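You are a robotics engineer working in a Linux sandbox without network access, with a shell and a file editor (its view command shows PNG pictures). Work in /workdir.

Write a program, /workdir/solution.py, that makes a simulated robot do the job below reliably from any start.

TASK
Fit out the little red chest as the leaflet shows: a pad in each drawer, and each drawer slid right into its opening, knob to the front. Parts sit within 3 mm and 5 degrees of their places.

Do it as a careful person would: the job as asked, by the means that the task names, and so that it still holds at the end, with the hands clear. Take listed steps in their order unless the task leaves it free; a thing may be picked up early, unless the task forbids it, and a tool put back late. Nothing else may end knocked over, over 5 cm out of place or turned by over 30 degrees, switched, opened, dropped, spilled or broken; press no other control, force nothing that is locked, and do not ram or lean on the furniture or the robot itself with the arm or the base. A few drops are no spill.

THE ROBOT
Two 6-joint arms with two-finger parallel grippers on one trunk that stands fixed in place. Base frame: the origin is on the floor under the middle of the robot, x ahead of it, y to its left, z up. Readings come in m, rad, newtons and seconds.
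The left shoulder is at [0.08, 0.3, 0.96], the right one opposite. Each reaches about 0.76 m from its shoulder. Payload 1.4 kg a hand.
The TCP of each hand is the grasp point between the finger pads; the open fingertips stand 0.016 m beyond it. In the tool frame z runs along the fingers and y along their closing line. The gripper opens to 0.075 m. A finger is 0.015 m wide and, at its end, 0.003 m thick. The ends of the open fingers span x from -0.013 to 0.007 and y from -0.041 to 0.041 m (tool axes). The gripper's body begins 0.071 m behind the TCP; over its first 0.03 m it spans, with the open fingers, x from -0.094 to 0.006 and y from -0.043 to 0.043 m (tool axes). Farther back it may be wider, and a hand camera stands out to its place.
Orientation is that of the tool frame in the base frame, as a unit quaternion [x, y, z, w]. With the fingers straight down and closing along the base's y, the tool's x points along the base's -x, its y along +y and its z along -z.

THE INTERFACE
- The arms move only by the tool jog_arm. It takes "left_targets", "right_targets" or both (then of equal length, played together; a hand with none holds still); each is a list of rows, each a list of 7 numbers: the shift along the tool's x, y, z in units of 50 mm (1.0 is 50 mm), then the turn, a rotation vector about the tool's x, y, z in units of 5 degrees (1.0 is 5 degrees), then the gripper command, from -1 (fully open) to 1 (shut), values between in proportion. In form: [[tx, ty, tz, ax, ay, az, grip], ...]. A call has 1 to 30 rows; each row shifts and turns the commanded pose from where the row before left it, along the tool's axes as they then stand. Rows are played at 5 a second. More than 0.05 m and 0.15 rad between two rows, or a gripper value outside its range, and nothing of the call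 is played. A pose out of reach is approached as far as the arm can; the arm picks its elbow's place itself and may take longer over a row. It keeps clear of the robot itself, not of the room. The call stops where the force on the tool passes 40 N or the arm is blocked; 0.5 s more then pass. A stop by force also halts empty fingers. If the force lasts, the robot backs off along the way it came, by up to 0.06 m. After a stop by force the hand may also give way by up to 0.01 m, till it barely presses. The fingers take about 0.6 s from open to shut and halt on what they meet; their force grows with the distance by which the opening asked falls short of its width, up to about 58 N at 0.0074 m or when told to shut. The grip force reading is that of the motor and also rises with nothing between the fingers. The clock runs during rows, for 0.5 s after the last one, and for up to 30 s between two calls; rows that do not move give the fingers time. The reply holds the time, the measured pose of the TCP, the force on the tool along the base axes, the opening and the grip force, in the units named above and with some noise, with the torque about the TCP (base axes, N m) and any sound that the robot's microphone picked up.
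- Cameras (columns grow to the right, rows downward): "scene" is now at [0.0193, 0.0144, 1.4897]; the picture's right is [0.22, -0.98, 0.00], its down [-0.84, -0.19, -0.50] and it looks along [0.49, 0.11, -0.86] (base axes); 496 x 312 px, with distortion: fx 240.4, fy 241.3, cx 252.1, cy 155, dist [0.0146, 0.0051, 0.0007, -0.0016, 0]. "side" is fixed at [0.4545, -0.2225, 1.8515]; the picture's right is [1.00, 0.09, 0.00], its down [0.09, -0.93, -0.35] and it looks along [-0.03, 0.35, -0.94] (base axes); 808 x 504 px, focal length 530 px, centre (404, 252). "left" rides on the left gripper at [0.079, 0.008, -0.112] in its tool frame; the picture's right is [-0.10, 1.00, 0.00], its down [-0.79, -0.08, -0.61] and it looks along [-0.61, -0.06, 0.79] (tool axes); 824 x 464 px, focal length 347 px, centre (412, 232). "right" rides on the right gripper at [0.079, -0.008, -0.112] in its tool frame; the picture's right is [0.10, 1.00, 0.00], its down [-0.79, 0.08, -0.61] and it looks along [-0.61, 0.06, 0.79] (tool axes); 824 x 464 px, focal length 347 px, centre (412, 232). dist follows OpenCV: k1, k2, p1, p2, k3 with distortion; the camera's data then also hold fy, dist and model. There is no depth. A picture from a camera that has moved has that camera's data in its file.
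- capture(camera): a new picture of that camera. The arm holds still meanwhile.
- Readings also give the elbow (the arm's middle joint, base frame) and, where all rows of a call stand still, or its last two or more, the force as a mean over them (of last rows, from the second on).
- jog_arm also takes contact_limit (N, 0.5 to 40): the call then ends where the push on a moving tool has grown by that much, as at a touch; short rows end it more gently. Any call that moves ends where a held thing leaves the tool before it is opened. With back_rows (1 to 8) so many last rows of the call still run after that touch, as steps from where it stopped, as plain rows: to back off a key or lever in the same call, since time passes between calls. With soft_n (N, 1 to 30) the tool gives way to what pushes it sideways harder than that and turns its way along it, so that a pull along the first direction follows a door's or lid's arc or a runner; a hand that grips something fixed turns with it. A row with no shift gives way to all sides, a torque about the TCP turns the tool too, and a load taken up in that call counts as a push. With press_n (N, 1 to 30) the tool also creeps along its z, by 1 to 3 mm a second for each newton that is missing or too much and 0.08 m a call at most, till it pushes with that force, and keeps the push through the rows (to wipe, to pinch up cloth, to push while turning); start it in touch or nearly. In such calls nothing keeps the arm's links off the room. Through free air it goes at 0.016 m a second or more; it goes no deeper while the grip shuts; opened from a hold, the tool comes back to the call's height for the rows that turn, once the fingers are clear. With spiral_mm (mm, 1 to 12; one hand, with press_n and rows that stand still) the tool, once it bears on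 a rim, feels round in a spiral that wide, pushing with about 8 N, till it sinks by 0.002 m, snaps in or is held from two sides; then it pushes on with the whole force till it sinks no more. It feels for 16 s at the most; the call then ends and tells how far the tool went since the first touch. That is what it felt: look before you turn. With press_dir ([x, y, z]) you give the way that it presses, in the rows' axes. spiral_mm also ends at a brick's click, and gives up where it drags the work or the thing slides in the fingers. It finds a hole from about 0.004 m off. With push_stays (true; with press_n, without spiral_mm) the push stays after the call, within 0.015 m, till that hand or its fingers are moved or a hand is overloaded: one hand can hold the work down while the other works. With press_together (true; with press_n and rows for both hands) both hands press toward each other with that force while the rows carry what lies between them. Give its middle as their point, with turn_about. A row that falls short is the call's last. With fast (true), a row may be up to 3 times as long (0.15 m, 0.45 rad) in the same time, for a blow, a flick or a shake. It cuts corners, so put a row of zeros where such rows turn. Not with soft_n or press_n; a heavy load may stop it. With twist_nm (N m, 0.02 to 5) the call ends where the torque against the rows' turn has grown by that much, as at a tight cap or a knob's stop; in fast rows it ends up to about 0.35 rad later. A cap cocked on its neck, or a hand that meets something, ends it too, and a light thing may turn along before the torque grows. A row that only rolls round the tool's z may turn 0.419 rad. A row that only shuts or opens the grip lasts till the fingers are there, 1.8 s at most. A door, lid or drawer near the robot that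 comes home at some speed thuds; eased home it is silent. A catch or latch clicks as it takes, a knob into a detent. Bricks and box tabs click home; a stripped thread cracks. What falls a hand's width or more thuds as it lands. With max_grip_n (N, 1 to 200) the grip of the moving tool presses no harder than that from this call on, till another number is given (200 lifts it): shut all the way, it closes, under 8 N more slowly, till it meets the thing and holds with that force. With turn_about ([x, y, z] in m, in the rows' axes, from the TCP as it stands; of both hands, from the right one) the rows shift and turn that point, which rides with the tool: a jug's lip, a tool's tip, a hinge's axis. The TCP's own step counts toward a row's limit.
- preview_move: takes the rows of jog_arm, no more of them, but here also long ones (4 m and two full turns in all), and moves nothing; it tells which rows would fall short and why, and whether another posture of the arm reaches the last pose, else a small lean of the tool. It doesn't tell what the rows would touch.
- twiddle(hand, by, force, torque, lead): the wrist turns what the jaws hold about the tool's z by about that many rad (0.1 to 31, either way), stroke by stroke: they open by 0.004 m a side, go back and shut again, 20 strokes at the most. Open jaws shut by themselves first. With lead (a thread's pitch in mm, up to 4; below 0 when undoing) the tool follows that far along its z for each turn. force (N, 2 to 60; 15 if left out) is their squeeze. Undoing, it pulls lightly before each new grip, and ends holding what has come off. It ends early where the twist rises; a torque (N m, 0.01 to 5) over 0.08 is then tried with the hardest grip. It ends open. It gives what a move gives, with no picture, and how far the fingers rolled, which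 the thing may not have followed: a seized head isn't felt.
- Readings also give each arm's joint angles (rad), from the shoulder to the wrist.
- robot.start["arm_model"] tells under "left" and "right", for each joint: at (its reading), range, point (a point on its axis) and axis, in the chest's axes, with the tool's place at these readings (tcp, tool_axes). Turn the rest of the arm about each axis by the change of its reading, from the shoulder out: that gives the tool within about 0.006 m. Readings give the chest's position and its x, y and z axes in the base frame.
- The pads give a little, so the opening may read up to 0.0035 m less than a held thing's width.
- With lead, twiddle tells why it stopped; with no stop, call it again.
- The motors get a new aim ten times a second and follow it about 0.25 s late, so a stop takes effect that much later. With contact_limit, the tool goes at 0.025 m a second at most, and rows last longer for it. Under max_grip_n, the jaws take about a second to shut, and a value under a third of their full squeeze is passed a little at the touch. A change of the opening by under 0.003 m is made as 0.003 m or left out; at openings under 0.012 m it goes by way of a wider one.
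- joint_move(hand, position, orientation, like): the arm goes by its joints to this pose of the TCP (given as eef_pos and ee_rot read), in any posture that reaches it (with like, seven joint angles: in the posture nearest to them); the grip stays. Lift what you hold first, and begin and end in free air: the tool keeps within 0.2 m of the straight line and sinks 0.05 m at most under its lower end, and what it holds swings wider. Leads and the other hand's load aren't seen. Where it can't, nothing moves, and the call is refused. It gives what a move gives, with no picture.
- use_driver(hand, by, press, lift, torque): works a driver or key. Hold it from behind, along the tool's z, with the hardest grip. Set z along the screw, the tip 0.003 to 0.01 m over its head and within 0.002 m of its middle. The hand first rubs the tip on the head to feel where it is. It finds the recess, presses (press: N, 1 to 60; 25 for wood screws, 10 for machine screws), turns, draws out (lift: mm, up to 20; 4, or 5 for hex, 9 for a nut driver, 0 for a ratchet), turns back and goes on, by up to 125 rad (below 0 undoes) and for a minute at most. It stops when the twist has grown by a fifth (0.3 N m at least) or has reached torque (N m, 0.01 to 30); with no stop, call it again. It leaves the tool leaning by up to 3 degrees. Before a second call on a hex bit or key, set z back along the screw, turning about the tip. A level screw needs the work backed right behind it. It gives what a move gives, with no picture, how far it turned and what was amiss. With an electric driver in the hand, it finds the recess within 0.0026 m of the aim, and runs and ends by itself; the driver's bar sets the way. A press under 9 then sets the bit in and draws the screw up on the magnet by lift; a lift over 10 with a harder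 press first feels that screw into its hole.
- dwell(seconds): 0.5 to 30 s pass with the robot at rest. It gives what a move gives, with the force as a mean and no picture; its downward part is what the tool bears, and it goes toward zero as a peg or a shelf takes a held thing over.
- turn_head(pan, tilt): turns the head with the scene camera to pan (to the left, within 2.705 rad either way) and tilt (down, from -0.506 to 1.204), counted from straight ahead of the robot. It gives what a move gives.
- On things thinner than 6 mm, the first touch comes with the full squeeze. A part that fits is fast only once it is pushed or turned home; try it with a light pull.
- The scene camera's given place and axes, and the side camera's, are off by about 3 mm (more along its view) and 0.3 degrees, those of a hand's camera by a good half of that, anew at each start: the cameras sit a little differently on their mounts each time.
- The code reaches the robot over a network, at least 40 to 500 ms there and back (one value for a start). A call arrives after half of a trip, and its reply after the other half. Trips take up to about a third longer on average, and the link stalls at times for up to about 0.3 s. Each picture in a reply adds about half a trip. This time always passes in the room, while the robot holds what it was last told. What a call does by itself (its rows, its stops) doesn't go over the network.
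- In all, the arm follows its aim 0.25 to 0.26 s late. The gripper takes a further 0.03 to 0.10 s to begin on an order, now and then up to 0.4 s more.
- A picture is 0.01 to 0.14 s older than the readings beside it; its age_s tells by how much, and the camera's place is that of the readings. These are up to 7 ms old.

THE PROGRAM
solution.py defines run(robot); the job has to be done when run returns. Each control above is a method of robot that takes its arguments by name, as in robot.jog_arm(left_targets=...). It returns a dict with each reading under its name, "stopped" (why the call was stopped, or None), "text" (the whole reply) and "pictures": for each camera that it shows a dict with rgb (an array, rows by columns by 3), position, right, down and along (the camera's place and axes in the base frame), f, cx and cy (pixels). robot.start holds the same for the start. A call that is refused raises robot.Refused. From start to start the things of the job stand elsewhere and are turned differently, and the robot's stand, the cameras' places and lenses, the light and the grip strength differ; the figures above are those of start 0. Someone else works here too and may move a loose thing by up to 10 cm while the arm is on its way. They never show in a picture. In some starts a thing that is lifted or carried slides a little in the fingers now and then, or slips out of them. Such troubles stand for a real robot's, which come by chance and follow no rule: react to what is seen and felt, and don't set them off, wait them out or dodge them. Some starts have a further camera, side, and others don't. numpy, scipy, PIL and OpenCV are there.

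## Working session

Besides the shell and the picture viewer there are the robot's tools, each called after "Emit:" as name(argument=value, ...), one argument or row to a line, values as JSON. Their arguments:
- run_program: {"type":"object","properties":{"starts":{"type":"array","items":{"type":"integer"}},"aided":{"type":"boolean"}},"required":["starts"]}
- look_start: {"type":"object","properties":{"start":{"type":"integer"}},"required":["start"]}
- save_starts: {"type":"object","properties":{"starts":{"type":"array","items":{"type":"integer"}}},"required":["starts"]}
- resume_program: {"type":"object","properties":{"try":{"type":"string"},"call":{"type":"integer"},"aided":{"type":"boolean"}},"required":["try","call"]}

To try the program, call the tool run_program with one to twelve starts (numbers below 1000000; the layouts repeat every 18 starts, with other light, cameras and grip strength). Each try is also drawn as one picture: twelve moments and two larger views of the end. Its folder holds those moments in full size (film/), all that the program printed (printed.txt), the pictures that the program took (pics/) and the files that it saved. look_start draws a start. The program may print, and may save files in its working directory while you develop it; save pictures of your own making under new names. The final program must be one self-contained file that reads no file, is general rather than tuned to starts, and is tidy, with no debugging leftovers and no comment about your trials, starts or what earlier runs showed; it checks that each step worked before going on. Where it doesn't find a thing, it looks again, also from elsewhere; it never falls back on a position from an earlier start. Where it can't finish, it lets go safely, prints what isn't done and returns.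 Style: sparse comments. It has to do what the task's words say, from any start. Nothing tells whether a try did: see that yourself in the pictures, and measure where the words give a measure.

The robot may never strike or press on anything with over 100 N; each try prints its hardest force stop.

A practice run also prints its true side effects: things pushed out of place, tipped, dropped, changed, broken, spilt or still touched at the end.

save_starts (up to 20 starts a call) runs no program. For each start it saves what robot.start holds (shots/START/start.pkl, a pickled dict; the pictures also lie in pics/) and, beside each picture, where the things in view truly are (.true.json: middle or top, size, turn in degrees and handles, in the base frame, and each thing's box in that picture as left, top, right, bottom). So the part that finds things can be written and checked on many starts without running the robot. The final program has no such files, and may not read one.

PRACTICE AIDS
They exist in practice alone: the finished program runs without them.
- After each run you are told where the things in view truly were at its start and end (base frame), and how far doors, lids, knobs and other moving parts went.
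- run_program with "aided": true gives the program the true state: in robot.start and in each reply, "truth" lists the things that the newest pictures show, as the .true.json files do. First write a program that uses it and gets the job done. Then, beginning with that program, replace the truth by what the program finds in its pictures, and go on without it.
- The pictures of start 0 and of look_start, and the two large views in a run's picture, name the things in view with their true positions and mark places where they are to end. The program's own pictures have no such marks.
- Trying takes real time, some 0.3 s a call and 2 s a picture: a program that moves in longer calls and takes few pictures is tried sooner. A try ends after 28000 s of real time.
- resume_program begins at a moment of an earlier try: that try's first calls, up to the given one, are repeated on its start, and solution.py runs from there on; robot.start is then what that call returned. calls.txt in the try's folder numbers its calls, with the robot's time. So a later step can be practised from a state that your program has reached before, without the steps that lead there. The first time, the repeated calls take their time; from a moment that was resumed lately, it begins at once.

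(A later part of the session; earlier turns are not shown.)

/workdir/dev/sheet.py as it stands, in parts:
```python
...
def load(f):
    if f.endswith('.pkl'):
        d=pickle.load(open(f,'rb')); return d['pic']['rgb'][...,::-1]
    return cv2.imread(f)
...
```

View /workdir/dev/a.png

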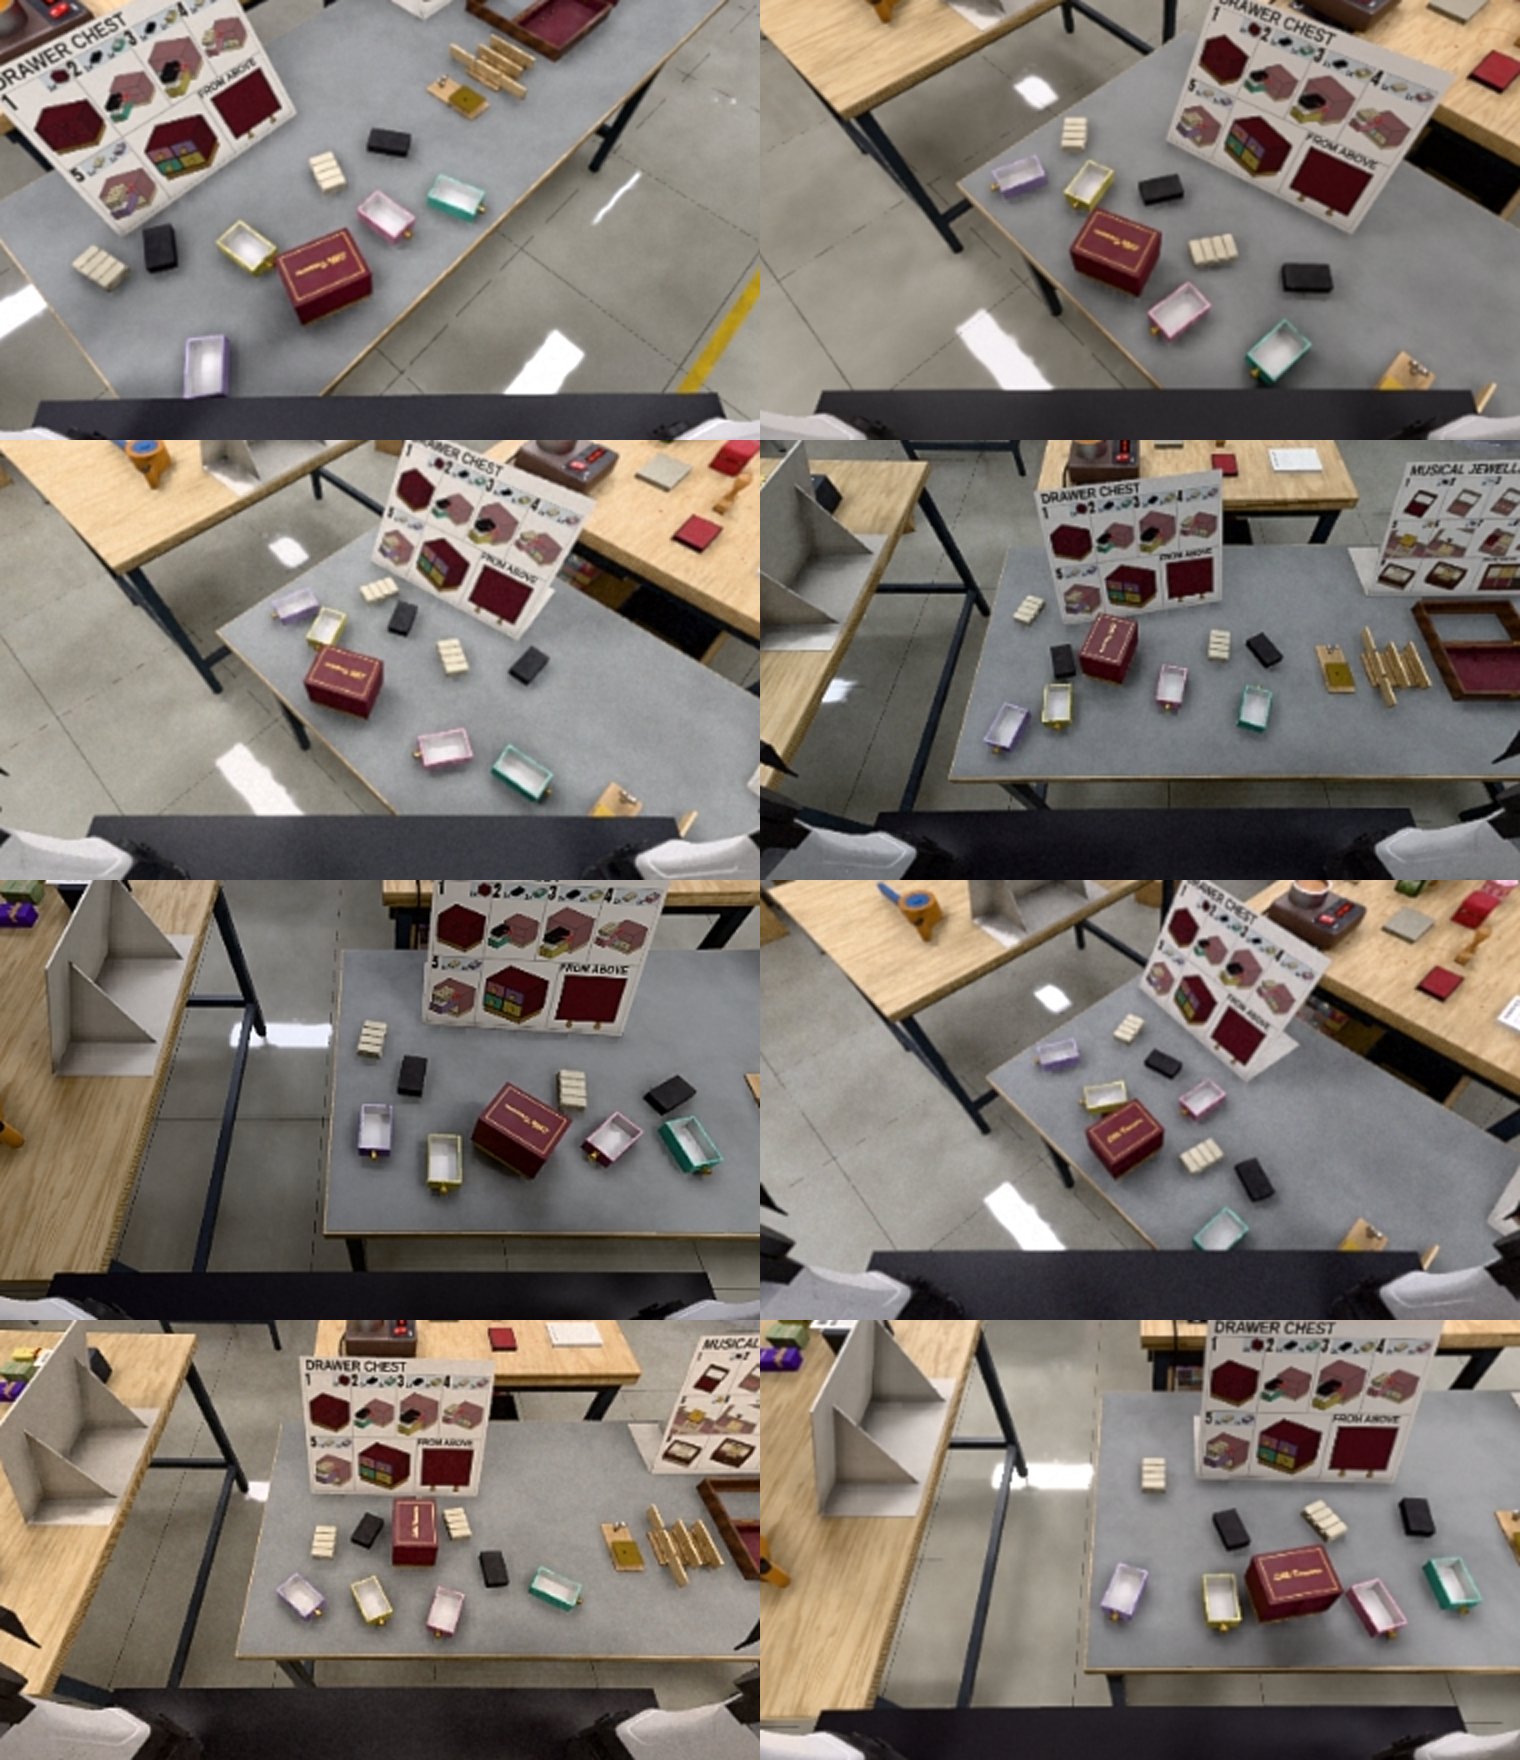

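```bash
cd /workdir
mkdir -p src; cat > src/a_geometry.py <<'E'
"""Fits out the drawer chest: a pad into each drawer, each drawer into its opening.

The head camera maps the table. A hand camera measures each part against its known shape just
before it is handled, so that the arm's own errors drop out. The chest is pushed round if its
front can't be reached. Frames of things: origin under the middle, y from front to back, z up.
"""
import heapq
import itertools

import cv2
import numpy as np
from scipy.spatial.transform import Rotation

TABLE = 0.74
SIDE = {"left": 1.0, "right": -1.0}
UP = np.array([0.0, 0.0, 1.0])


# ---------------------------------------------------------------- poses

def rx(a):
    c, s = np.cos(a), np.sin(a)
    return np.array([[1, 0, 0], [0, c, -s], [0, s, c]])


def ry(a):
    c, s = np.cos(a), np.sin(a)
    return np.array([[c, 0, s], [0, 1, 0], [-s, 0, c]])


def rz(a):
    c, s = np.cos(a), np.sin(a)
    return np.array([[c, -s, 0], [s, c, 0], [0, 0, 1]])


def rot(v):
    return Rotation.from_rotvec(v).as_matrix()


def rotvec(R):
    return Rotation.from_matrix(R).as_rotvec()


def pose(R=None, p=(0, 0, 0)):
    T = np.eye(4)
    if R is not None:
        T[:3, :3] = R
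    T[:3, 3] = p
    return T


def shift(x=0.0, y=0.0, z=0.0):
    return pose(p=(x, y, z))


def inv(T):
    return pose(T[:3, :3].T, -T[:3, :3].T @ T[:3, 3])


def apply(T, points):
    return np.asarray(points) @ T[:3, :3].T + T[:3, 3]


def on_table(x, y, yaw):
    return pose(rz(yaw), (x, y, TABLE))


def yaw_of(T):
    return np.arctan2(T[1, 0] - T[0, 1], T[0, 0] + T[1, 1])


def flat(T):
    return on_table(T[0, 3], T[1, 3], yaw_of(T))


def tilt_of(T):
    return np.arccos(np.clip(T[2, 2], -1, 1))


def wrap(a):
    return (a + np.pi) % (2 * np.pi) - np.pi


def gap(A, B):
    """Distance and angle between two poses."""
    cos = (np.trace(A[:3, :3].T @ B[:3, :3]) - 1) / 2
    return np.linalg.norm(A[:3, 3] - B[:3, 3]), np.arccos(np.clip(cos, -1, 1))


def blend(A, B, t):
    R = A[:3, :3] @ rot(t * rotvec(A[:3, :3].T @ B[:3, :3]))
    return pose(R, (1 - t) * A[:3, 3] + t * B[:3, 3])


def grid(*axes):
    return np.stack(np.meshgrid(*axes, indexing="ij"), -1).reshape(-1, len(axes))

E
cat > src/b_shapes.py <<'E'

# ---------------------------------------------------------------- shapes

# Colours are relative to the grey of the table top.
COLOURS = {
    "red": (0.9, 0.22, 0.33), "gold": (1.7, 1.3, 0.45), "lining": (1.7, 1.68, 1.68),
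    "teal": (0.6, 1.55, 1.35), "yellow": (1.7, 1.6, 0.85), "pink": (1.8, 1.3, 1.45),
    "purple": (1.45, 1.25, 1.7), "cream": (1.7, 1.6, 1.35), "black": (0.3, 0.29, 0.31),
}
DRAWERS = ("teal", "yellow", "pink", "purple")
CELL_X, CELL_Z, CELL_HALF, CELL_HEIGHT = 0.03075, (0.020, 0.0555), 0.02875, 0.0315
FRONT = -0.047


class Shape:
    """A thing made of coloured boxes (colour, x0, x1, y0, y1, z0, z1 in mm)."""

    def __init__(self, half, height, boxes):
        self.half, self.height, self.boxes = np.array(half), height, boxes
        self.colour = np.array([COLOURS[b[0]] for b in boxes])
        limits = np.array([b[1:] for b in boxes]).reshape(-1, 3, 2) / 1000
        self.lo, self.hi = limits.min(2), limits.max(2)
        points, along = [], []
        for box, lo, hi in zip(boxes, self.lo, self.hi):
            for axis in np.flatnonzero(hi - lo > 0.0135):
                spans = list(zip(lo, hi))
                spans[axis] = np.linspace(lo[axis] + 0.003, hi[axis] - 0.003,
                                          int((hi - lo)[axis] / 0.004))
                points.append(grid(*spans))
                along.append(np.tile(np.eye(3)[axis], (len(points[-1]), 1)))
        edges = np.hstack([np.vstack(points), np.vstack(along)])
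        edges = edges[np.unique(np.round(edges / 0.001), axis=0, return_index=True)[1]]
        self.edge, self.edge_along = edges[:, :3], edges[:, 3:]


def chest_shape():
    boxes = [("gold", -60.5, 60.5, -44, 44, 0, 16), ("red", -63.5, 63.5, 43, 47, 16, 91)]
    boxes += [("red", x - 2, x + 2, -47, 47, 16, 91) for x in (-61.5, 0, 61.5)]
    boxes += [("red", -63.5, 63.5, -47, 47, z, z + 4) for z in (16, 51.5, 87)]
    for s in (-1, 1):
        boxes += [("gold", s * 53.8, s * 55.2, -39.2, 39.2, 90, 91.1),
                  ("gold", -55.2, 55.2, s * 37.8, s * 39.2, 90, 91.1)]
    return Shape((0.0635, 0.047), 0.091, boxes)


def drawer_shape(colour):
    boxes = [("lining", -25, 25, -42, 42, 1, 3), (colour, -28, 28, -45, 45, 0, 1),
             ("gold", -5.5, 5.5, -60, -54, 9.5, 20.5), ("gold", -3, 3, -54, -45, 12, 18)]
    for s in (-1, 1):
        boxes += [(colour, s * 25.1, s * 28, -45, 45, 0, 30),
                  (colour, -28, 28, s * 42.1, s * 45, 0, 30),
                  ("lining", s * 25, s * 25.1, -42, 42, 3, 29.9),
                  ("lining", -25, 25, s * 42, s * 42.1, 3, 29.9)]
    return Shape((0.028, 0.045), 0.030, boxes)


def pad_shape(colour):
    if colour == "black":
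        boxes = [(colour, -24.5, 24.5, -40.5, 40.5, 1, 21), (colour, -23.5, 23.5, -41.5, 41.5, 1, 21),
                 (colour, -23.5, 23.5, -40.5, 40.5, 0, 22)]
    else:
        boxes = [(colour, -24.5, 24.5, -40.5, 40.5, 0, 13), (colour, -23.5, 23.5, -41.5, 41.5, 0, 13),
                 (colour, -22.5, 22.5, -39.5, 39.5, 13, 20.5)]
    return Shape((0.0245, 0.0415), 0.022, boxes)


SHAPES = {"chest": chest_shape(), **{c: drawer_shape(c) for c in DRAWERS},
          **{c: pad_shape(c) for c in ("black", "cream")}}


def cast(origin, rays, items):
    """Distance and expected colour along rays, for items given as (kind, pose)."""
    depth = np.full(len(rays), np.inf)
    colour = np.ones((len(rays), 3))
    for kind, T in items:
        shape = SHAPES[kind]
        o = apply(inv(T), origin)
        d = rays @ T[:3, :3] + 1e-12
        a, b = (shape.lo.min(0) - o) / d, (shape.hi.max(0) - o) / d
        near = np.flatnonzero(np.minimum(a, b).max(1) < np.maximum(a, b).min(1))
        d = d[near]
        a, b = (shape.lo - o) / d[:, None], (shape.hi - o) / d[:, None]
        enter = np.minimum(a, b)
        t = enter.max(2)
        t[(t > np.maximum(a, b).min(2)) | (t < 0)] = np.inf
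        box = t.argmin(1)
        t = t.min(1)
        hit = np.flatnonzero(t < depth[near])
        axis = enter[hit, box[hit]].argmax(1)
        shade = 0.6 - 0.4 * np.sign(d[hit, axis]) * T[2, axis]
        if kind == "chest":
            p = o + t[hit, None] * d[hit]
            inside = (abs(p[:, 0]) < 0.06) & (abs(p[:, 1]) < 0.0469) & (abs(p[:, 2] - 0.0535) < 0.034)
            shade[inside] = (0.2 * (axis == 2) + 0.4)[inside] * np.exp((FRONT - p[inside, 1]) / 0.04)
        depth[near[hit]] = t[hit]
        colour[near[hit]] = shape.colour[box[hit]] * shade[:, None]
    return depth, colour

E
cat > src/c_view.py <<'E'

# ---------------------------------------------------------------- pictures

# One finger, with y counted outward from its inner face, and the gripper's body (tool frame).
FINGER = np.array([[3, 0, 16], [-9, 0, 16], [3, 2, 16], [-9, 2, 16], [-23, 0, 1], [-54, 0, -43],
                   [-60, 0, -67], [3, 25, -50], [3, 26, -67], [4, 0, -67], [-50, 25, -60]]) / 1000
BODY = grid((-0.094, 0.004), (-0.045, 0.045), (-0.058, -0.1))
BEAM = grid((-0.05, 0.125), (-0.42, 0.42), (0.8, 0.89))


class View:
    """A picture with its colours taken relative to the table's grey."""

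    def __init__(self, picture, camera, solids, spot):
        self.T, self.origin = camera, camera[:3, 3]
        self.f = np.array([picture["f"], picture.get("fy", picture["f"])])
        self.centre = np.array([picture["cx"], picture["cy"]]) - 0.5
        rgb = np.asarray(picture["rgb"])[..., :3].astype(np.float32)
        if picture.get("dist") is not None:
            K = np.array([[self.f[0], 0, self.centre[0]], [0, self.f[1], self.centre[1]], [0, 0, 1]])
            rgb = cv2.undistort(rgb, K, np.asarray(picture["dist"], float))
        hidden = np.zeros(rgb.shape[:2], np.uint8)
        for points in solids:
            outline = cv2.convexHull(np.round(self.project(points)).astype(np.int32))
            cv2.fillConvexPoly(hidden, outline, 1)
        self.open = 1 - cv2.dilate(hidden, np.ones((5, 5), np.uint8)).astype(np.float32)
        self.rgb = rgb / self.grey(rgb, spot)
        self.maps = {}

    def project(self, points):
        local = (points - self.origin) @ self.T[:3, :3]
        return local[..., :2] / np.maximum(local[..., 2:], 0.005) * self.f + self.centre

    def rays(self, pixels):
        xy = (pixels - self.centre) / self.f
        return np.concatenate([xy, np.ones_like(xy[..., :1])], -1) @ self.T[:3, :3].T

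    @staticmethod
    def sample(image, pixels):
        count = pixels.size // 2
        rows = np.zeros((count // 1000 + 1, 1000, 2), np.float32)
        rows.reshape(-1, 2)[:count] = np.clip(pixels.reshape(-1, 2), -9, 9999)
        values = cv2.remap(image, rows, None, cv2.INTER_LINEAR)
        return values.reshape((-1,) + image.shape[2:])[:count].reshape(pixels.shape[:-1] + image.shape[2:])

    def grey(self, rgb, spot):
        steps = np.linspace(-0.16, 0.16, 40)
        pixels = self.project(grid(steps + spot[0], steps + spot[1], [TABLE]))
        values = self.sample(rgb, pixels)[self.sample(self.open, pixels) > 0.99] + 1
        if len(values) < 50:
            values = rgb[self.open > 0][::50] + 1
        logs = np.log(values)
        middle = np.median(logs, 0)
        for _ in range(4):
            off = logs - middle
            light = off.mean(1)
            weight = np.exp(-(light / 0.35) ** 2 - ((off - light[:, None]) ** 2).sum(1) / 0.08 ** 2) + 1e-9
            middle = weight @ logs / weight.sum()
        return np.exp(middle).astype(np.float32)

    def likeness(self, colour):
        """Picture of how much each pixel looks like that colour, from 0 to 1."""
        if not self.maps:
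            rgb = cv2.GaussianBlur(self.rgb, (0, 0), 0.6)
            light = rgb.mean(2)
            tint = (rgb - light[..., None]) / (light[..., None] + 0.15)
            self.maps["base"] = light, tint, np.linalg.norm(tint, axis=2)
        if colour not in self.maps:
            light, tint, strength = self.maps["base"]

            def ramp(value, zero, one):
                return np.clip((value - zero) / (one - zero), 0, 1)

            if colour == "table":
                like = ramp(light, 0.35, 0.55) * ramp(light, 1.45, 1.2) * ramp(strength, 0.14, 0.06)
            elif colour == "black":
                like = ramp(light, 0.62, 0.42) * ramp(strength, 0.25, 0.12)
            elif colour == "lining":
                like = ramp(light, 1.0, 1.3) * ramp(strength, 0.16, 0.07)
            else:
                hue = np.array(COLOURS[colour], np.float32)
                hue -= hue.mean()
                along = tint @ (hue / np.linalg.norm(hue))
                pure = along - 1.3 * np.sqrt(np.maximum(strength ** 2 - along ** 2, 0))
                if colour == "cream":
                    like = ramp(pure, 0.02, 0.07) * ramp(along, 0.36, 0.26) * ramp(light, 0.5, 1.0)
                else:
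                    like = ramp(pure, 0.03, {"red": 0.3, "gold": 0.4, "yellow": 0.25}.get(colour, 0.14))
            self.maps[colour] = like.astype(np.float32)
        return self.maps[colour]


def edge_matches(view, kind, T, others, step, reach):
    """Samples of the shape's edges, with the shifts (px) at which the picture shows such an edge."""
    shape, items = SHAPES[kind], [(kind, T)] + others
    points = apply(T, shape.edge)
    pixels = view.project(points)
    seen = (view.sample(view.open, pixels) > 0.99)
    seen &= cast(view.origin, points - view.origin, items)[0] > 0.998
    points, pixels = points[seen], pixels[seen]
    along = view.project(points + 0.001 * shape.edge_along[seen] @ T[:3, :3].T) - pixels
    along /= np.linalg.norm(along, axis=1, keepdims=True) + 1e-9
    normal = along[:, ::-1] * (1, -1)

    def across(count):
        return pixels[:, None] + step * (np.arange(-count, count) + 0.5)[:, None] * normal[:, None]

    half = int(round(3 / step)) + 1
    drawn = cast(view.origin, view.rays(across(half)).reshape(-1, 3), items)[1].reshape(-1, 2 * half, 3)
    offsets = step * np.arange(1 - half, half)
    window = np.exp(-0.5 * (offsets / 2.2) ** 2)
    wanted = np.diff(drawn, axis=1)
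    keep = np.linalg.norm(wanted[:, half - 1], axis=1) > 0.09
    keep &= view.sample(view.open, across(half)).min(1) > 0.99
    points, pixels, normal, along, wanted = (a[keep] for a in (points, pixels, normal, along, wanted))
    blur = np.exp(-0.5 * ((offsets[:, None] - offsets) / 0.8) ** 2)
    wanted = np.einsum("jk,nkc->njc", blur / blur[half - 1].sum(), wanted) * window[:, None]
    size = np.linalg.norm(wanted, axis=(1, 2))[:, None]

    span = int(reach / step)
    line = across(half + span)
    shown = sum(view.sample(view.rgb, line + t * along[:, None]) for t in (-2, -1, 0, 1, 2)) / 5
    shown = np.diff(shown, axis=1) * view.sample(view.open, line[:, 1:])[..., None]
    shown = np.lib.stride_tricks.sliding_window_view(shown, 2 * half - 1, axis=1) * window
    match = np.einsum("nsck,nkc->ns", shown, wanted) / size
    score = match / np.sqrt((shown ** 2).sum((2, 3)) + (0.3 * size + 0.02 * step) ** 2)
    before, peak, after = match[:, :-2], match[:, 1:-1], match[:, 2:]
    is_peak = (peak > before) & (peak >= after)
    fine = 0.5 * (after - before) / np.maximum(2 * peak - before - after, 1e-9)
    shifts = step * (np.arange(1 - span, span) + fine * is_peak)
    return points, normal, shifts, np.clip(score[:, 1:-1], 0, 1) ** 2 * is_peak


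def fit(view, kind, start, others=(), spread=(0.01, 0.01, 0.01, 0.06, 0.06, 0.2), reach=10):
    """Pose at which the shape's edges lie on the picture's, and the share of them that do.

    spread tells how far off the start may be, along and about the thing's own axes.
    """
    T, support = start, 0.0
    middle = shift(z=SHAPES[kind].height / 2)
    stiffness = np.diag(1 / np.square(spread))
    for step, span, widths in ((1.0, reach + 2, reach * np.array([0.7, 0.5, 0.35, 0.25, 0.2])),
                               (1.0, 6, (2.5, 1.8, 1.3, 1.0)), (0.5, 3, (1.0, 0.7, 0.6, 0.6))):
        points, normal, shifts, strength = edge_matches(view, kind, T, list(others), step, span)
        if len(points) < 12:
            return T, 0.0
        frame = T @ middle
        axes, pixels = frame[:3, :3].T, view.project(points)
        moves = list(axes) + [np.cross(a, points - frame[:3, 3]) for a in axes]
        J = np.stack([((view.project(points + 1e-4 * m) - pixels) * normal).sum(1) for m in moves], 1) / 1e-4
        drift = inv(start @ middle) @ frame
        drift = np.r_[drift[:3, 3], rotvec(drift[:3, :3])]
        change = np.zeros(6)
        for width in np.repeat(widths, 2):
            vote = strength * np.exp(-0.5 * ((shifts - (J @ change)[:, None]) / width) ** 2)
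            total = vote.sum(1)
            target = (vote * shifts).sum(1) / (total + 1e-9)
            weight = total / (total + 0.25) / (1 + width) ** 2
            change = np.linalg.solve((J.T * weight) @ J + stiffness, (J.T * weight) @ target - stiffness @ drift)
        T = frame @ pose(rot(change[3:]), change[:3]) @ inv(middle)
        support = np.mean(total > 0.12)
    return T, support


# ---------------------------------------------------------------- searching a picture

LEAFLET_LEAN = 0.44
LEAFLET_SIZE = (0.42, 0.293)


def box_probes(half, low, high):
    """Points on a box's sides, and just outside its outline, each with the way it must face."""
    sides, outside = [], []
    for axis, s in itertools.product((0, 1), (-1, 1)):
        normal = s * np.eye(3)[axis]
        for t in np.linspace(-0.8, 0.8, 5):
            foot = normal * half[axis] + t * half[1 - axis] * np.eye(3)[1 - axis]
            sides += [np.r_[foot + UP * (low + (high - low) * h), normal] for h in (0.25, 0.75)]
            outside += [np.r_[foot + 0.006 * normal, normal],
                        np.r_[foot + 0.006 * normal + UP * high, -normal]]
    return np.array(sides), np.array(outside)


def upward(points):
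    return np.hstack([points, np.tile(UP, (len(points), 1))])


def probes(kind):
    """Groups of (colour, weight, points) that tell whether a thing stands at a place."""
    if kind == "leaflet":
        def board(u, v):
            return upward(grid(u, v, [0.0]) @ rx(np.pi / 2 - LEAFLET_LEAN).T)
        red = np.vstack([board(np.linspace(0.09, 0.17, 4), np.linspace(0.04, 0.085, 3)),
                         board(np.linspace(-0.185, -0.135, 3), np.linspace(0.155, 0.195, 3))])
        white = np.vstack([board(np.linspace(-0.2, 0.2, 12), [0.008]), board([-0.11, 0.06, 0.2], [0.04, 0.08]),
                           board(np.linspace(0.08, 0.2, 4), [0.27])])
        return [("red", 0.5, red), ("red", -0.5, white), ("lining", 0.5, white),
                ("lining", -0.5, upward(grid(np.linspace(-0.2, 0.2, 12), [-0.012], [0.0])))]
    shape = SHAPES[kind]
    (w, d), h = shape.half, shape.height
    sides, outside = box_probes(shape.half, 0.016 * (kind == "chest"), h)
    top = upward(grid(np.linspace(-w, w, 4) * 0.8, np.linspace(-d, d, 6) * 0.85, [h]))
    if kind in DRAWERS:
        rim = upward(np.vstack([grid((0.0015 - w, w - 0.0015), np.linspace(-d, d, 8) * 0.9, [h]),
                                grid(np.linspace(-w, w, 5) * 0.9, (0.0015 - d, d - 0.0015), [h])]))
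        inner = top * (0.7, 0.8, 1, 1, 1, 1)
        return [(kind, 1.0, np.vstack([rim, sides])), (kind, -0.6, inner), (kind, -0.5, outside),
                ("table", 0.15, outside), ("gold", 0.15, upward(grid((-0.003, 0.003), (-0.057,), (0.018,))))]
    colour = "red" if kind == "chest" else kind
    return [(colour, 0.85, np.vstack([top, sides])), (colour, -0.6, outside), ("table", 0.25, outside)]


PROBES = {kind: probes(kind) for kind in (*SHAPES, "leaflet")}


def rate(view, kind, places, visible):
    """How well the picture shows the thing at each place (x, y, yaw)."""
    c, s = np.cos(places[:, 2:]), np.sin(places[:, 2:])
    total = np.zeros(len(places))
    for colour, weight, probe in PROBES[kind]:
        x, y, z, nx, ny, nz = probe.T
        points = np.stack([c * x - s * y + places[:, :1], s * x + c * y + places[:, 1:2], z + TABLE + 0 * c], -1)
        sight = view.origin - points
        facing = (c * nx - s * ny) * sight[..., 0] + (s * nx + c * ny) * sight[..., 1] + nz * sight[..., 2]
        facing = np.clip(3 * facing / np.linalg.norm(sight, axis=-1), 0, 1)
        pixels = view.project(points)
        seen = facing * view.sample(visible, pixels)
        count = np.maximum(seen.sum(1), (0.55 if weight > 0 else 0.2) * facing.sum(1) + 1e-6)
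        total += weight * (seen * view.sample(view.likeness(colour), pixels)).sum(1) / count
    return total


def search(view, kind, spots, visible, count=1):
    """The best places for the thing among the spots (x, y), as (score, pose), best first."""
    colour, _, probe = PROBES[kind][0]
    shown = view.likeness(colour) * visible
    if kind == "leaflet":
        yaws = np.arange(0, 2 * np.pi, 0.15)
    else:
        ring = np.vstack([grid(*[np.linspace(-0.6, 0.6, 7) * SHAPES[kind].half.max()] * 2, [0.0])])
        around = np.c_[spots, np.full(len(spots), TABLE + SHAPES[kind].height)][:, None] + ring
        spots = spots[view.sample(shown, view.project(around)).mean(1) > (0.04 if kind in DRAWERS else 0.2)]
        yaws = np.arange(0, np.pi, np.pi / 10)
    if not len(spots):
        return []
    places = np.array([(x, y, yaw) for x, y in spots for yaw in yaws])
    scores = np.concatenate([rate(view, kind, part, visible)
                             for part in np.array_split(places, len(places) // 2000 + 1)])
    found = []
    steps = grid(*[(-1, 0, 1)] * 3) * (1, 1, 4 if kind == "leaflet" else 20)
    for _ in range(count + 2):
        if scores.max() < -5:
            break
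        first = places[scores.argmax()]
        scores[np.linalg.norm(places[:, :2] - first[:2], axis=1) < 0.03] = -9
        for best in (first, first + (0, 0, np.pi))[:1 + (kind in DRAWERS)]:
            for size in (0.005, 0.005, 0.003, 0.002, 0.001):
                rated = rate(view, kind, best + size * steps, visible)
                best = best + size * steps[rated.argmax()]
            found.append((rated.max(), on_table(*best)))
    result = []
    for score, T in sorted(found, key=lambda f: -f[0]):
        if all(gap(T, other)[0] > 0.045 for _, other in result):
            result.append((score, T))
    return result[:count]

E
cat > dev/lib.py <<'E'
import glob,pickle,os,sys,time
_src=''.join(open(f).read() for f in sorted(glob.glob('/workdir/src/[a-z]_*.py')))
open('/tmp/_all.py','w').write(_src)
exec(compile(_src,'/tmp/_all.py','exec'))
np.set_printoptions(precision=2,suppress=True,linewidth=180)
def cam_pose(p):
    u,_,v=np.linalg.svd(np.c_[p['right'],p['down'],p['along']]); return pose(u@v,p['position'])
def tcp(r,h): return pose(Rotation.from_quat(r[h+'_ee_rot']).as_matrix(),r[h+'_eef_pos'])
def own(T,opening):
    return [apply(T,BODY)]+[apply(T,(FINGER+(0,opening/2,0))*(1,s,1)) for s in (1,-1)]
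def truth_pose(t):
    T=on_table(*t['centre'][:2],np.radians(t['yaw']))
    return T@shift(y=0.0075) if t['name']=='card drawer' else T@shift(y=-0.0965) if t['name']=='leaflet' else T
def draw(view,items,k=1,roi=None,gamma=0.7):
    im=(np.clip(view.rgb*0.5,0,1)**gamma*255).astype(np.uint8)[...,::-1].copy(); im[view.open<1]//=2
    im=cv2.resize(im,None,fx=k,fy=k,interpolation=cv2.INTER_CUBIC)
    for kind,T in items:
        if kind=='leaflet': P=apply(T,np.vstack([p[2][:,:3] for p in PROBES[kind]]))
        else:
            P=apply(T,SHAPES[kind].edge); P=P[cast(view.origin,P-view.origin,[i for i in items if i[0]!='leaflet'])[0]>0.998]
        for u in view.project(P): cv2.circle(im,tuple(np.round((u+.5)*k-.5).astype(int).clip(-9999,9999).tolist()),1 if k>2 else 0,(0,255,0),-1)
    return im
E
cat > dev/t_scene.py <<'E'
from lib import *
ims=[]
for s in range(18):
    d=pickle.load(open(glob.glob(f'../runs/00[67]_start{s}/shot01.pkl')[0],'rb'))
    t0=time.time(); v=View(d['pic'],cam_pose(d['pic']),[BEAM],(0.45,0))
    spots=grid(np.arange(0.12,0.86,0.01),np.arange(-0.75,0.75,0.01)); spots=spots[np.hypot(spots[:,0]-0.06,abs(spots[:,1])-0.3)<0.8]
    items=[];o=''
    tr=[(t['name'],truth_pose(t)) for t in d['truth']]
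    for kind,n in (('leaflet',1),('chest',1),('teal',1),('yellow',1),('pink',1),('purple',1),('black',2),('cream',2)):
        R=search(v,kind,grid(np.arange(0.4,1.0,0.025),np.arange(-0.6,0.6,0.025)) if kind=='leaflet' else spots,v.open,n+1)
        for i,(sc,T) in enumerate(R):
            if i<n:
                items.append((kind,T)); nm,G=min(tr,key=lambda x:gap(x[1],T)[0]); e=np.degrees(wrap(yaw_of(T)-yaw_of(G)))
                if kind not in DRAWERS: e=(e+90)%180-90
                o+=f' {kind[:2]} {sc:.2f} {gap(G,T)[0]*1000:.0f}/{e:.0f}'
            else: o+=f'({sc:.2f})'
    print(s,'%.1fs'%(time.time()-t0),o)
    ims.append(draw(v,items,2)[:520,60:900])
cv2.imwrite('a.png',np.vstack([np.hstack([ims[i],ims[j]]) for i,j in ((0,5),(9,12))]))
E
cd dev; python3 t_scene.py
```

```text
0 2.3s  le 0.84 196/29(0.53) ch 1.02 8/-1(0.78) te 0.80 10/-0 ye 0.86 4/-0(0.49) pi 0.92 8/-1(0.51) pu 0.68 0/-1(0.30) bl 1.07 5/2 bl 1.01 10/3(0.90) cr 0.99 9/-0 cr 0.91 9/3(0.60)
1 1.9s  le 0.77 139/-19(0.58) ch 0.91 162/48(0.84) te 0.95 3/2(0.37) ye 0.73 3/-1(0.41) pi 0.88 4/0(0.55) pu 0.78 3/-3(0.29) bl 1.04 4/0 bl 1.02 1/2(0.96) cr 0.98 5/2 cr 0.97 8/0(0.71)
2 2.1s  le 0.72 152/-65(0.50) ch 0.90 131/-5(0.84) te 0.85 4/-1(0.28) ye 0.81 2/-0(0.51) pi 0.79 4/1(0.51) pu 0.34 25/-103(0.30) bl 1.01 3/-1 bl 0.97 4/1(0.83) cr 0.93 4/1 cr 0.87 7/-1(0.63)
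3 2.4s  le 0.83 201/43(0.57) ch 0.99 7/-2(0.89) te 0.92 6/-2(0.41) ye 0.87 6/-0(0.48) pi 0.86 6/-1(0.54) pu 0.69 8/-1 bl 1.06 6/-0 bl 1.02 8/-4(0.86) cr 1.00 9/2 cr 0.98 10/0(0.61)
4 2.3s  le 0.84 247/-18(0.57) ch 0.98 6/-2(0.84) te 0.44 6/-1(0.33) ye 0.75 8/4(0.50) pi 0.77 7/0(0.41) pu 0.45 8/3 bl 1.00 6/-0 bl 0.92 9/-7(0.87) cr 0.90 8/-3 cr 0.81 9/-2(0.63)
5 2.1s  le 0.79 129/-19 ch 0.92 4/-1(0.86) te 0.84 3/1 ye 0.65 5/1(0.55) pi 0.73 3/0(0.49) pu 0.36 6/-4(0.29) bl 1.00 5/4 bl 0.95 5/3(0.77) cr 0.97 6/1 cr 0.93 7/1
6 2.2s  le 0.75 173/-61(0.46) ch 0.88 6/1(0.82) te 0.81 7/1(0.35) ye 0.76 9/-1(0.47) pi 0.67 7/1(0.52) pu 0.67 11/1 bl 1.01 8/3 bl 0.97 14/4(0.70) cr 0.95 4/1 cr 0.89 9/4(0.64)
7 2.1s  le 0.81 214/-12(0.54) ch 0.92 5/0(0.91) te 0.97 2/-0(0.29) ye 0.74 2/-0(0.51) pi 0.71 2/-2(0.46) pu 0.71 2/0(0.24) bl 1.00 4/1 bl 1.00 2/-3(0.84) cr 0.93 6/0 cr 0.90 4/3(0.61)
8 1.9s  le 0.77 218/-16(0.49) ch 0.93 2/1(0.89) te 0.97 4/-0(0.36) ye 0.85 2/-0(0.43) pi 0.91 4/-1(0.54) pu 0.64 3/-1(0.27) bl 1.05 2/-1 bl 1.05 5/0(0.76) cr 0.94 2/-1 cr 0.86 3/-0(0.62)
9 2.2s  le 0.80 194/4(0.40) ch 0.93 12/-0(0.77) te 1.02 4/-1(0.34) ye 0.75 2/1(0.49) pi 0.81 4/2(0.48) pu 0.43 486/-94(0.41) bl 1.08 2/1 bl 1.04 2/4(0.80) cr 0.88 6/1 cr 0.83 16/-1(0.63)
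10 2.0s  le 0.64 138/26(0.50) ch 0.86 152/-31(0.81) te 1.03 5/-1(0.37) ye 0.78 4/0(0.54) pi 0.92 7/-0(0.55) pu 0.55 6/2(0.27) bl 1.06 3/-1 bl 1.05 5/0(0.93) cr 0.95 2/2 cr 0.95 3/-1(0.67)
11 1.9s  le 0.68 141/90(0.47) ch 0.96 185/88(0.77) te 0.97 3/1(0.31) ye 0.89 2/0(0.46) pi 0.81 2/0(0.54) pu 0.32 26/-87(0.30) bl 1.00 4/-2 bl 1.00 6/3(0.89) cr 0.90 5/-3 cr 0.88 5/-5(0.65)
12 2.2s  le 0.82 133/70(0.47) ch 0.97 6/0(0.70) te 0.56 2/176(0.39) ye 0.62 15/94(0.47) pi 0.84 7/0(0.42) pu 0.60 13/1(0.38) bl 1.02 3/-2 bl 0.92 6/-5(0.91) cr 0.98 4/0 cr 0.93 6/4(0.68)
13 2.2s  le 0.72 188/-1(0.54) ch 0.94 216/3(0.89) te 0.93 9/1(0.33) ye 0.93 8/-1(0.49) pi 0.93 9/0(0.55) pu 0.77 7/0(0.29) bl 1.07 8/0 bl 1.06 8/-1(0.94) cr 0.97 9/-1 cr 0.96 8/-2(0.74)
14 2.1s  le 0.85 141/23(0.49) ch 0.86 5/-4(0.78) te 0.87 1/-1 ye 0.72 1/1(0.47) pi 0.64 2/-1(0.44) pu 0.51 1/0(0.22) bl 0.99 5/-3 bl 0.99 2/-2(0.82) cr 0.95 4/-2 cr 0.88 7/0(0.63)
15 2.0s  le 0.74 157/66(0.46) ch 0.87 132/-4(0.83) te 0.82 7/-0(0.36) ye 0.83 6/0(0.44) pi 0.66 7/-0(0.52) pu 0.70 8/-2 bl 1.02 8/2 bl 0.99 8/-5(0.82) cr 0.97 7/0 cr 0.94 9/3(0.66)
16 2.0s  le 0.78 157/-9(0.51) ch 0.92 9/-1(0.88) te 0.86 6/-1 ye 0.80 5/0(0.48) pi 0.92 5/-0(0.48) pu 0.59 5/-0(0.33) bl 1.05 4/-2 bl 1.04 5/1(0.99) cr 0.98 5/-4 cr 0.95 9/0(0.70)
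17 2.2s  le 0.62 146/-31 ch 0.94 9/1(0.82) te 0.99 8/-2(0.32) ye 0.78 6/-1(0.42) pi 0.96 9/1(0.50) pu 0.62 6/1(0.29) bl 1.05 8/-1 bl 1.04 9/-1(0.91) cr 0.91 13/-1 cr 0.86 11/2(0.60)
```

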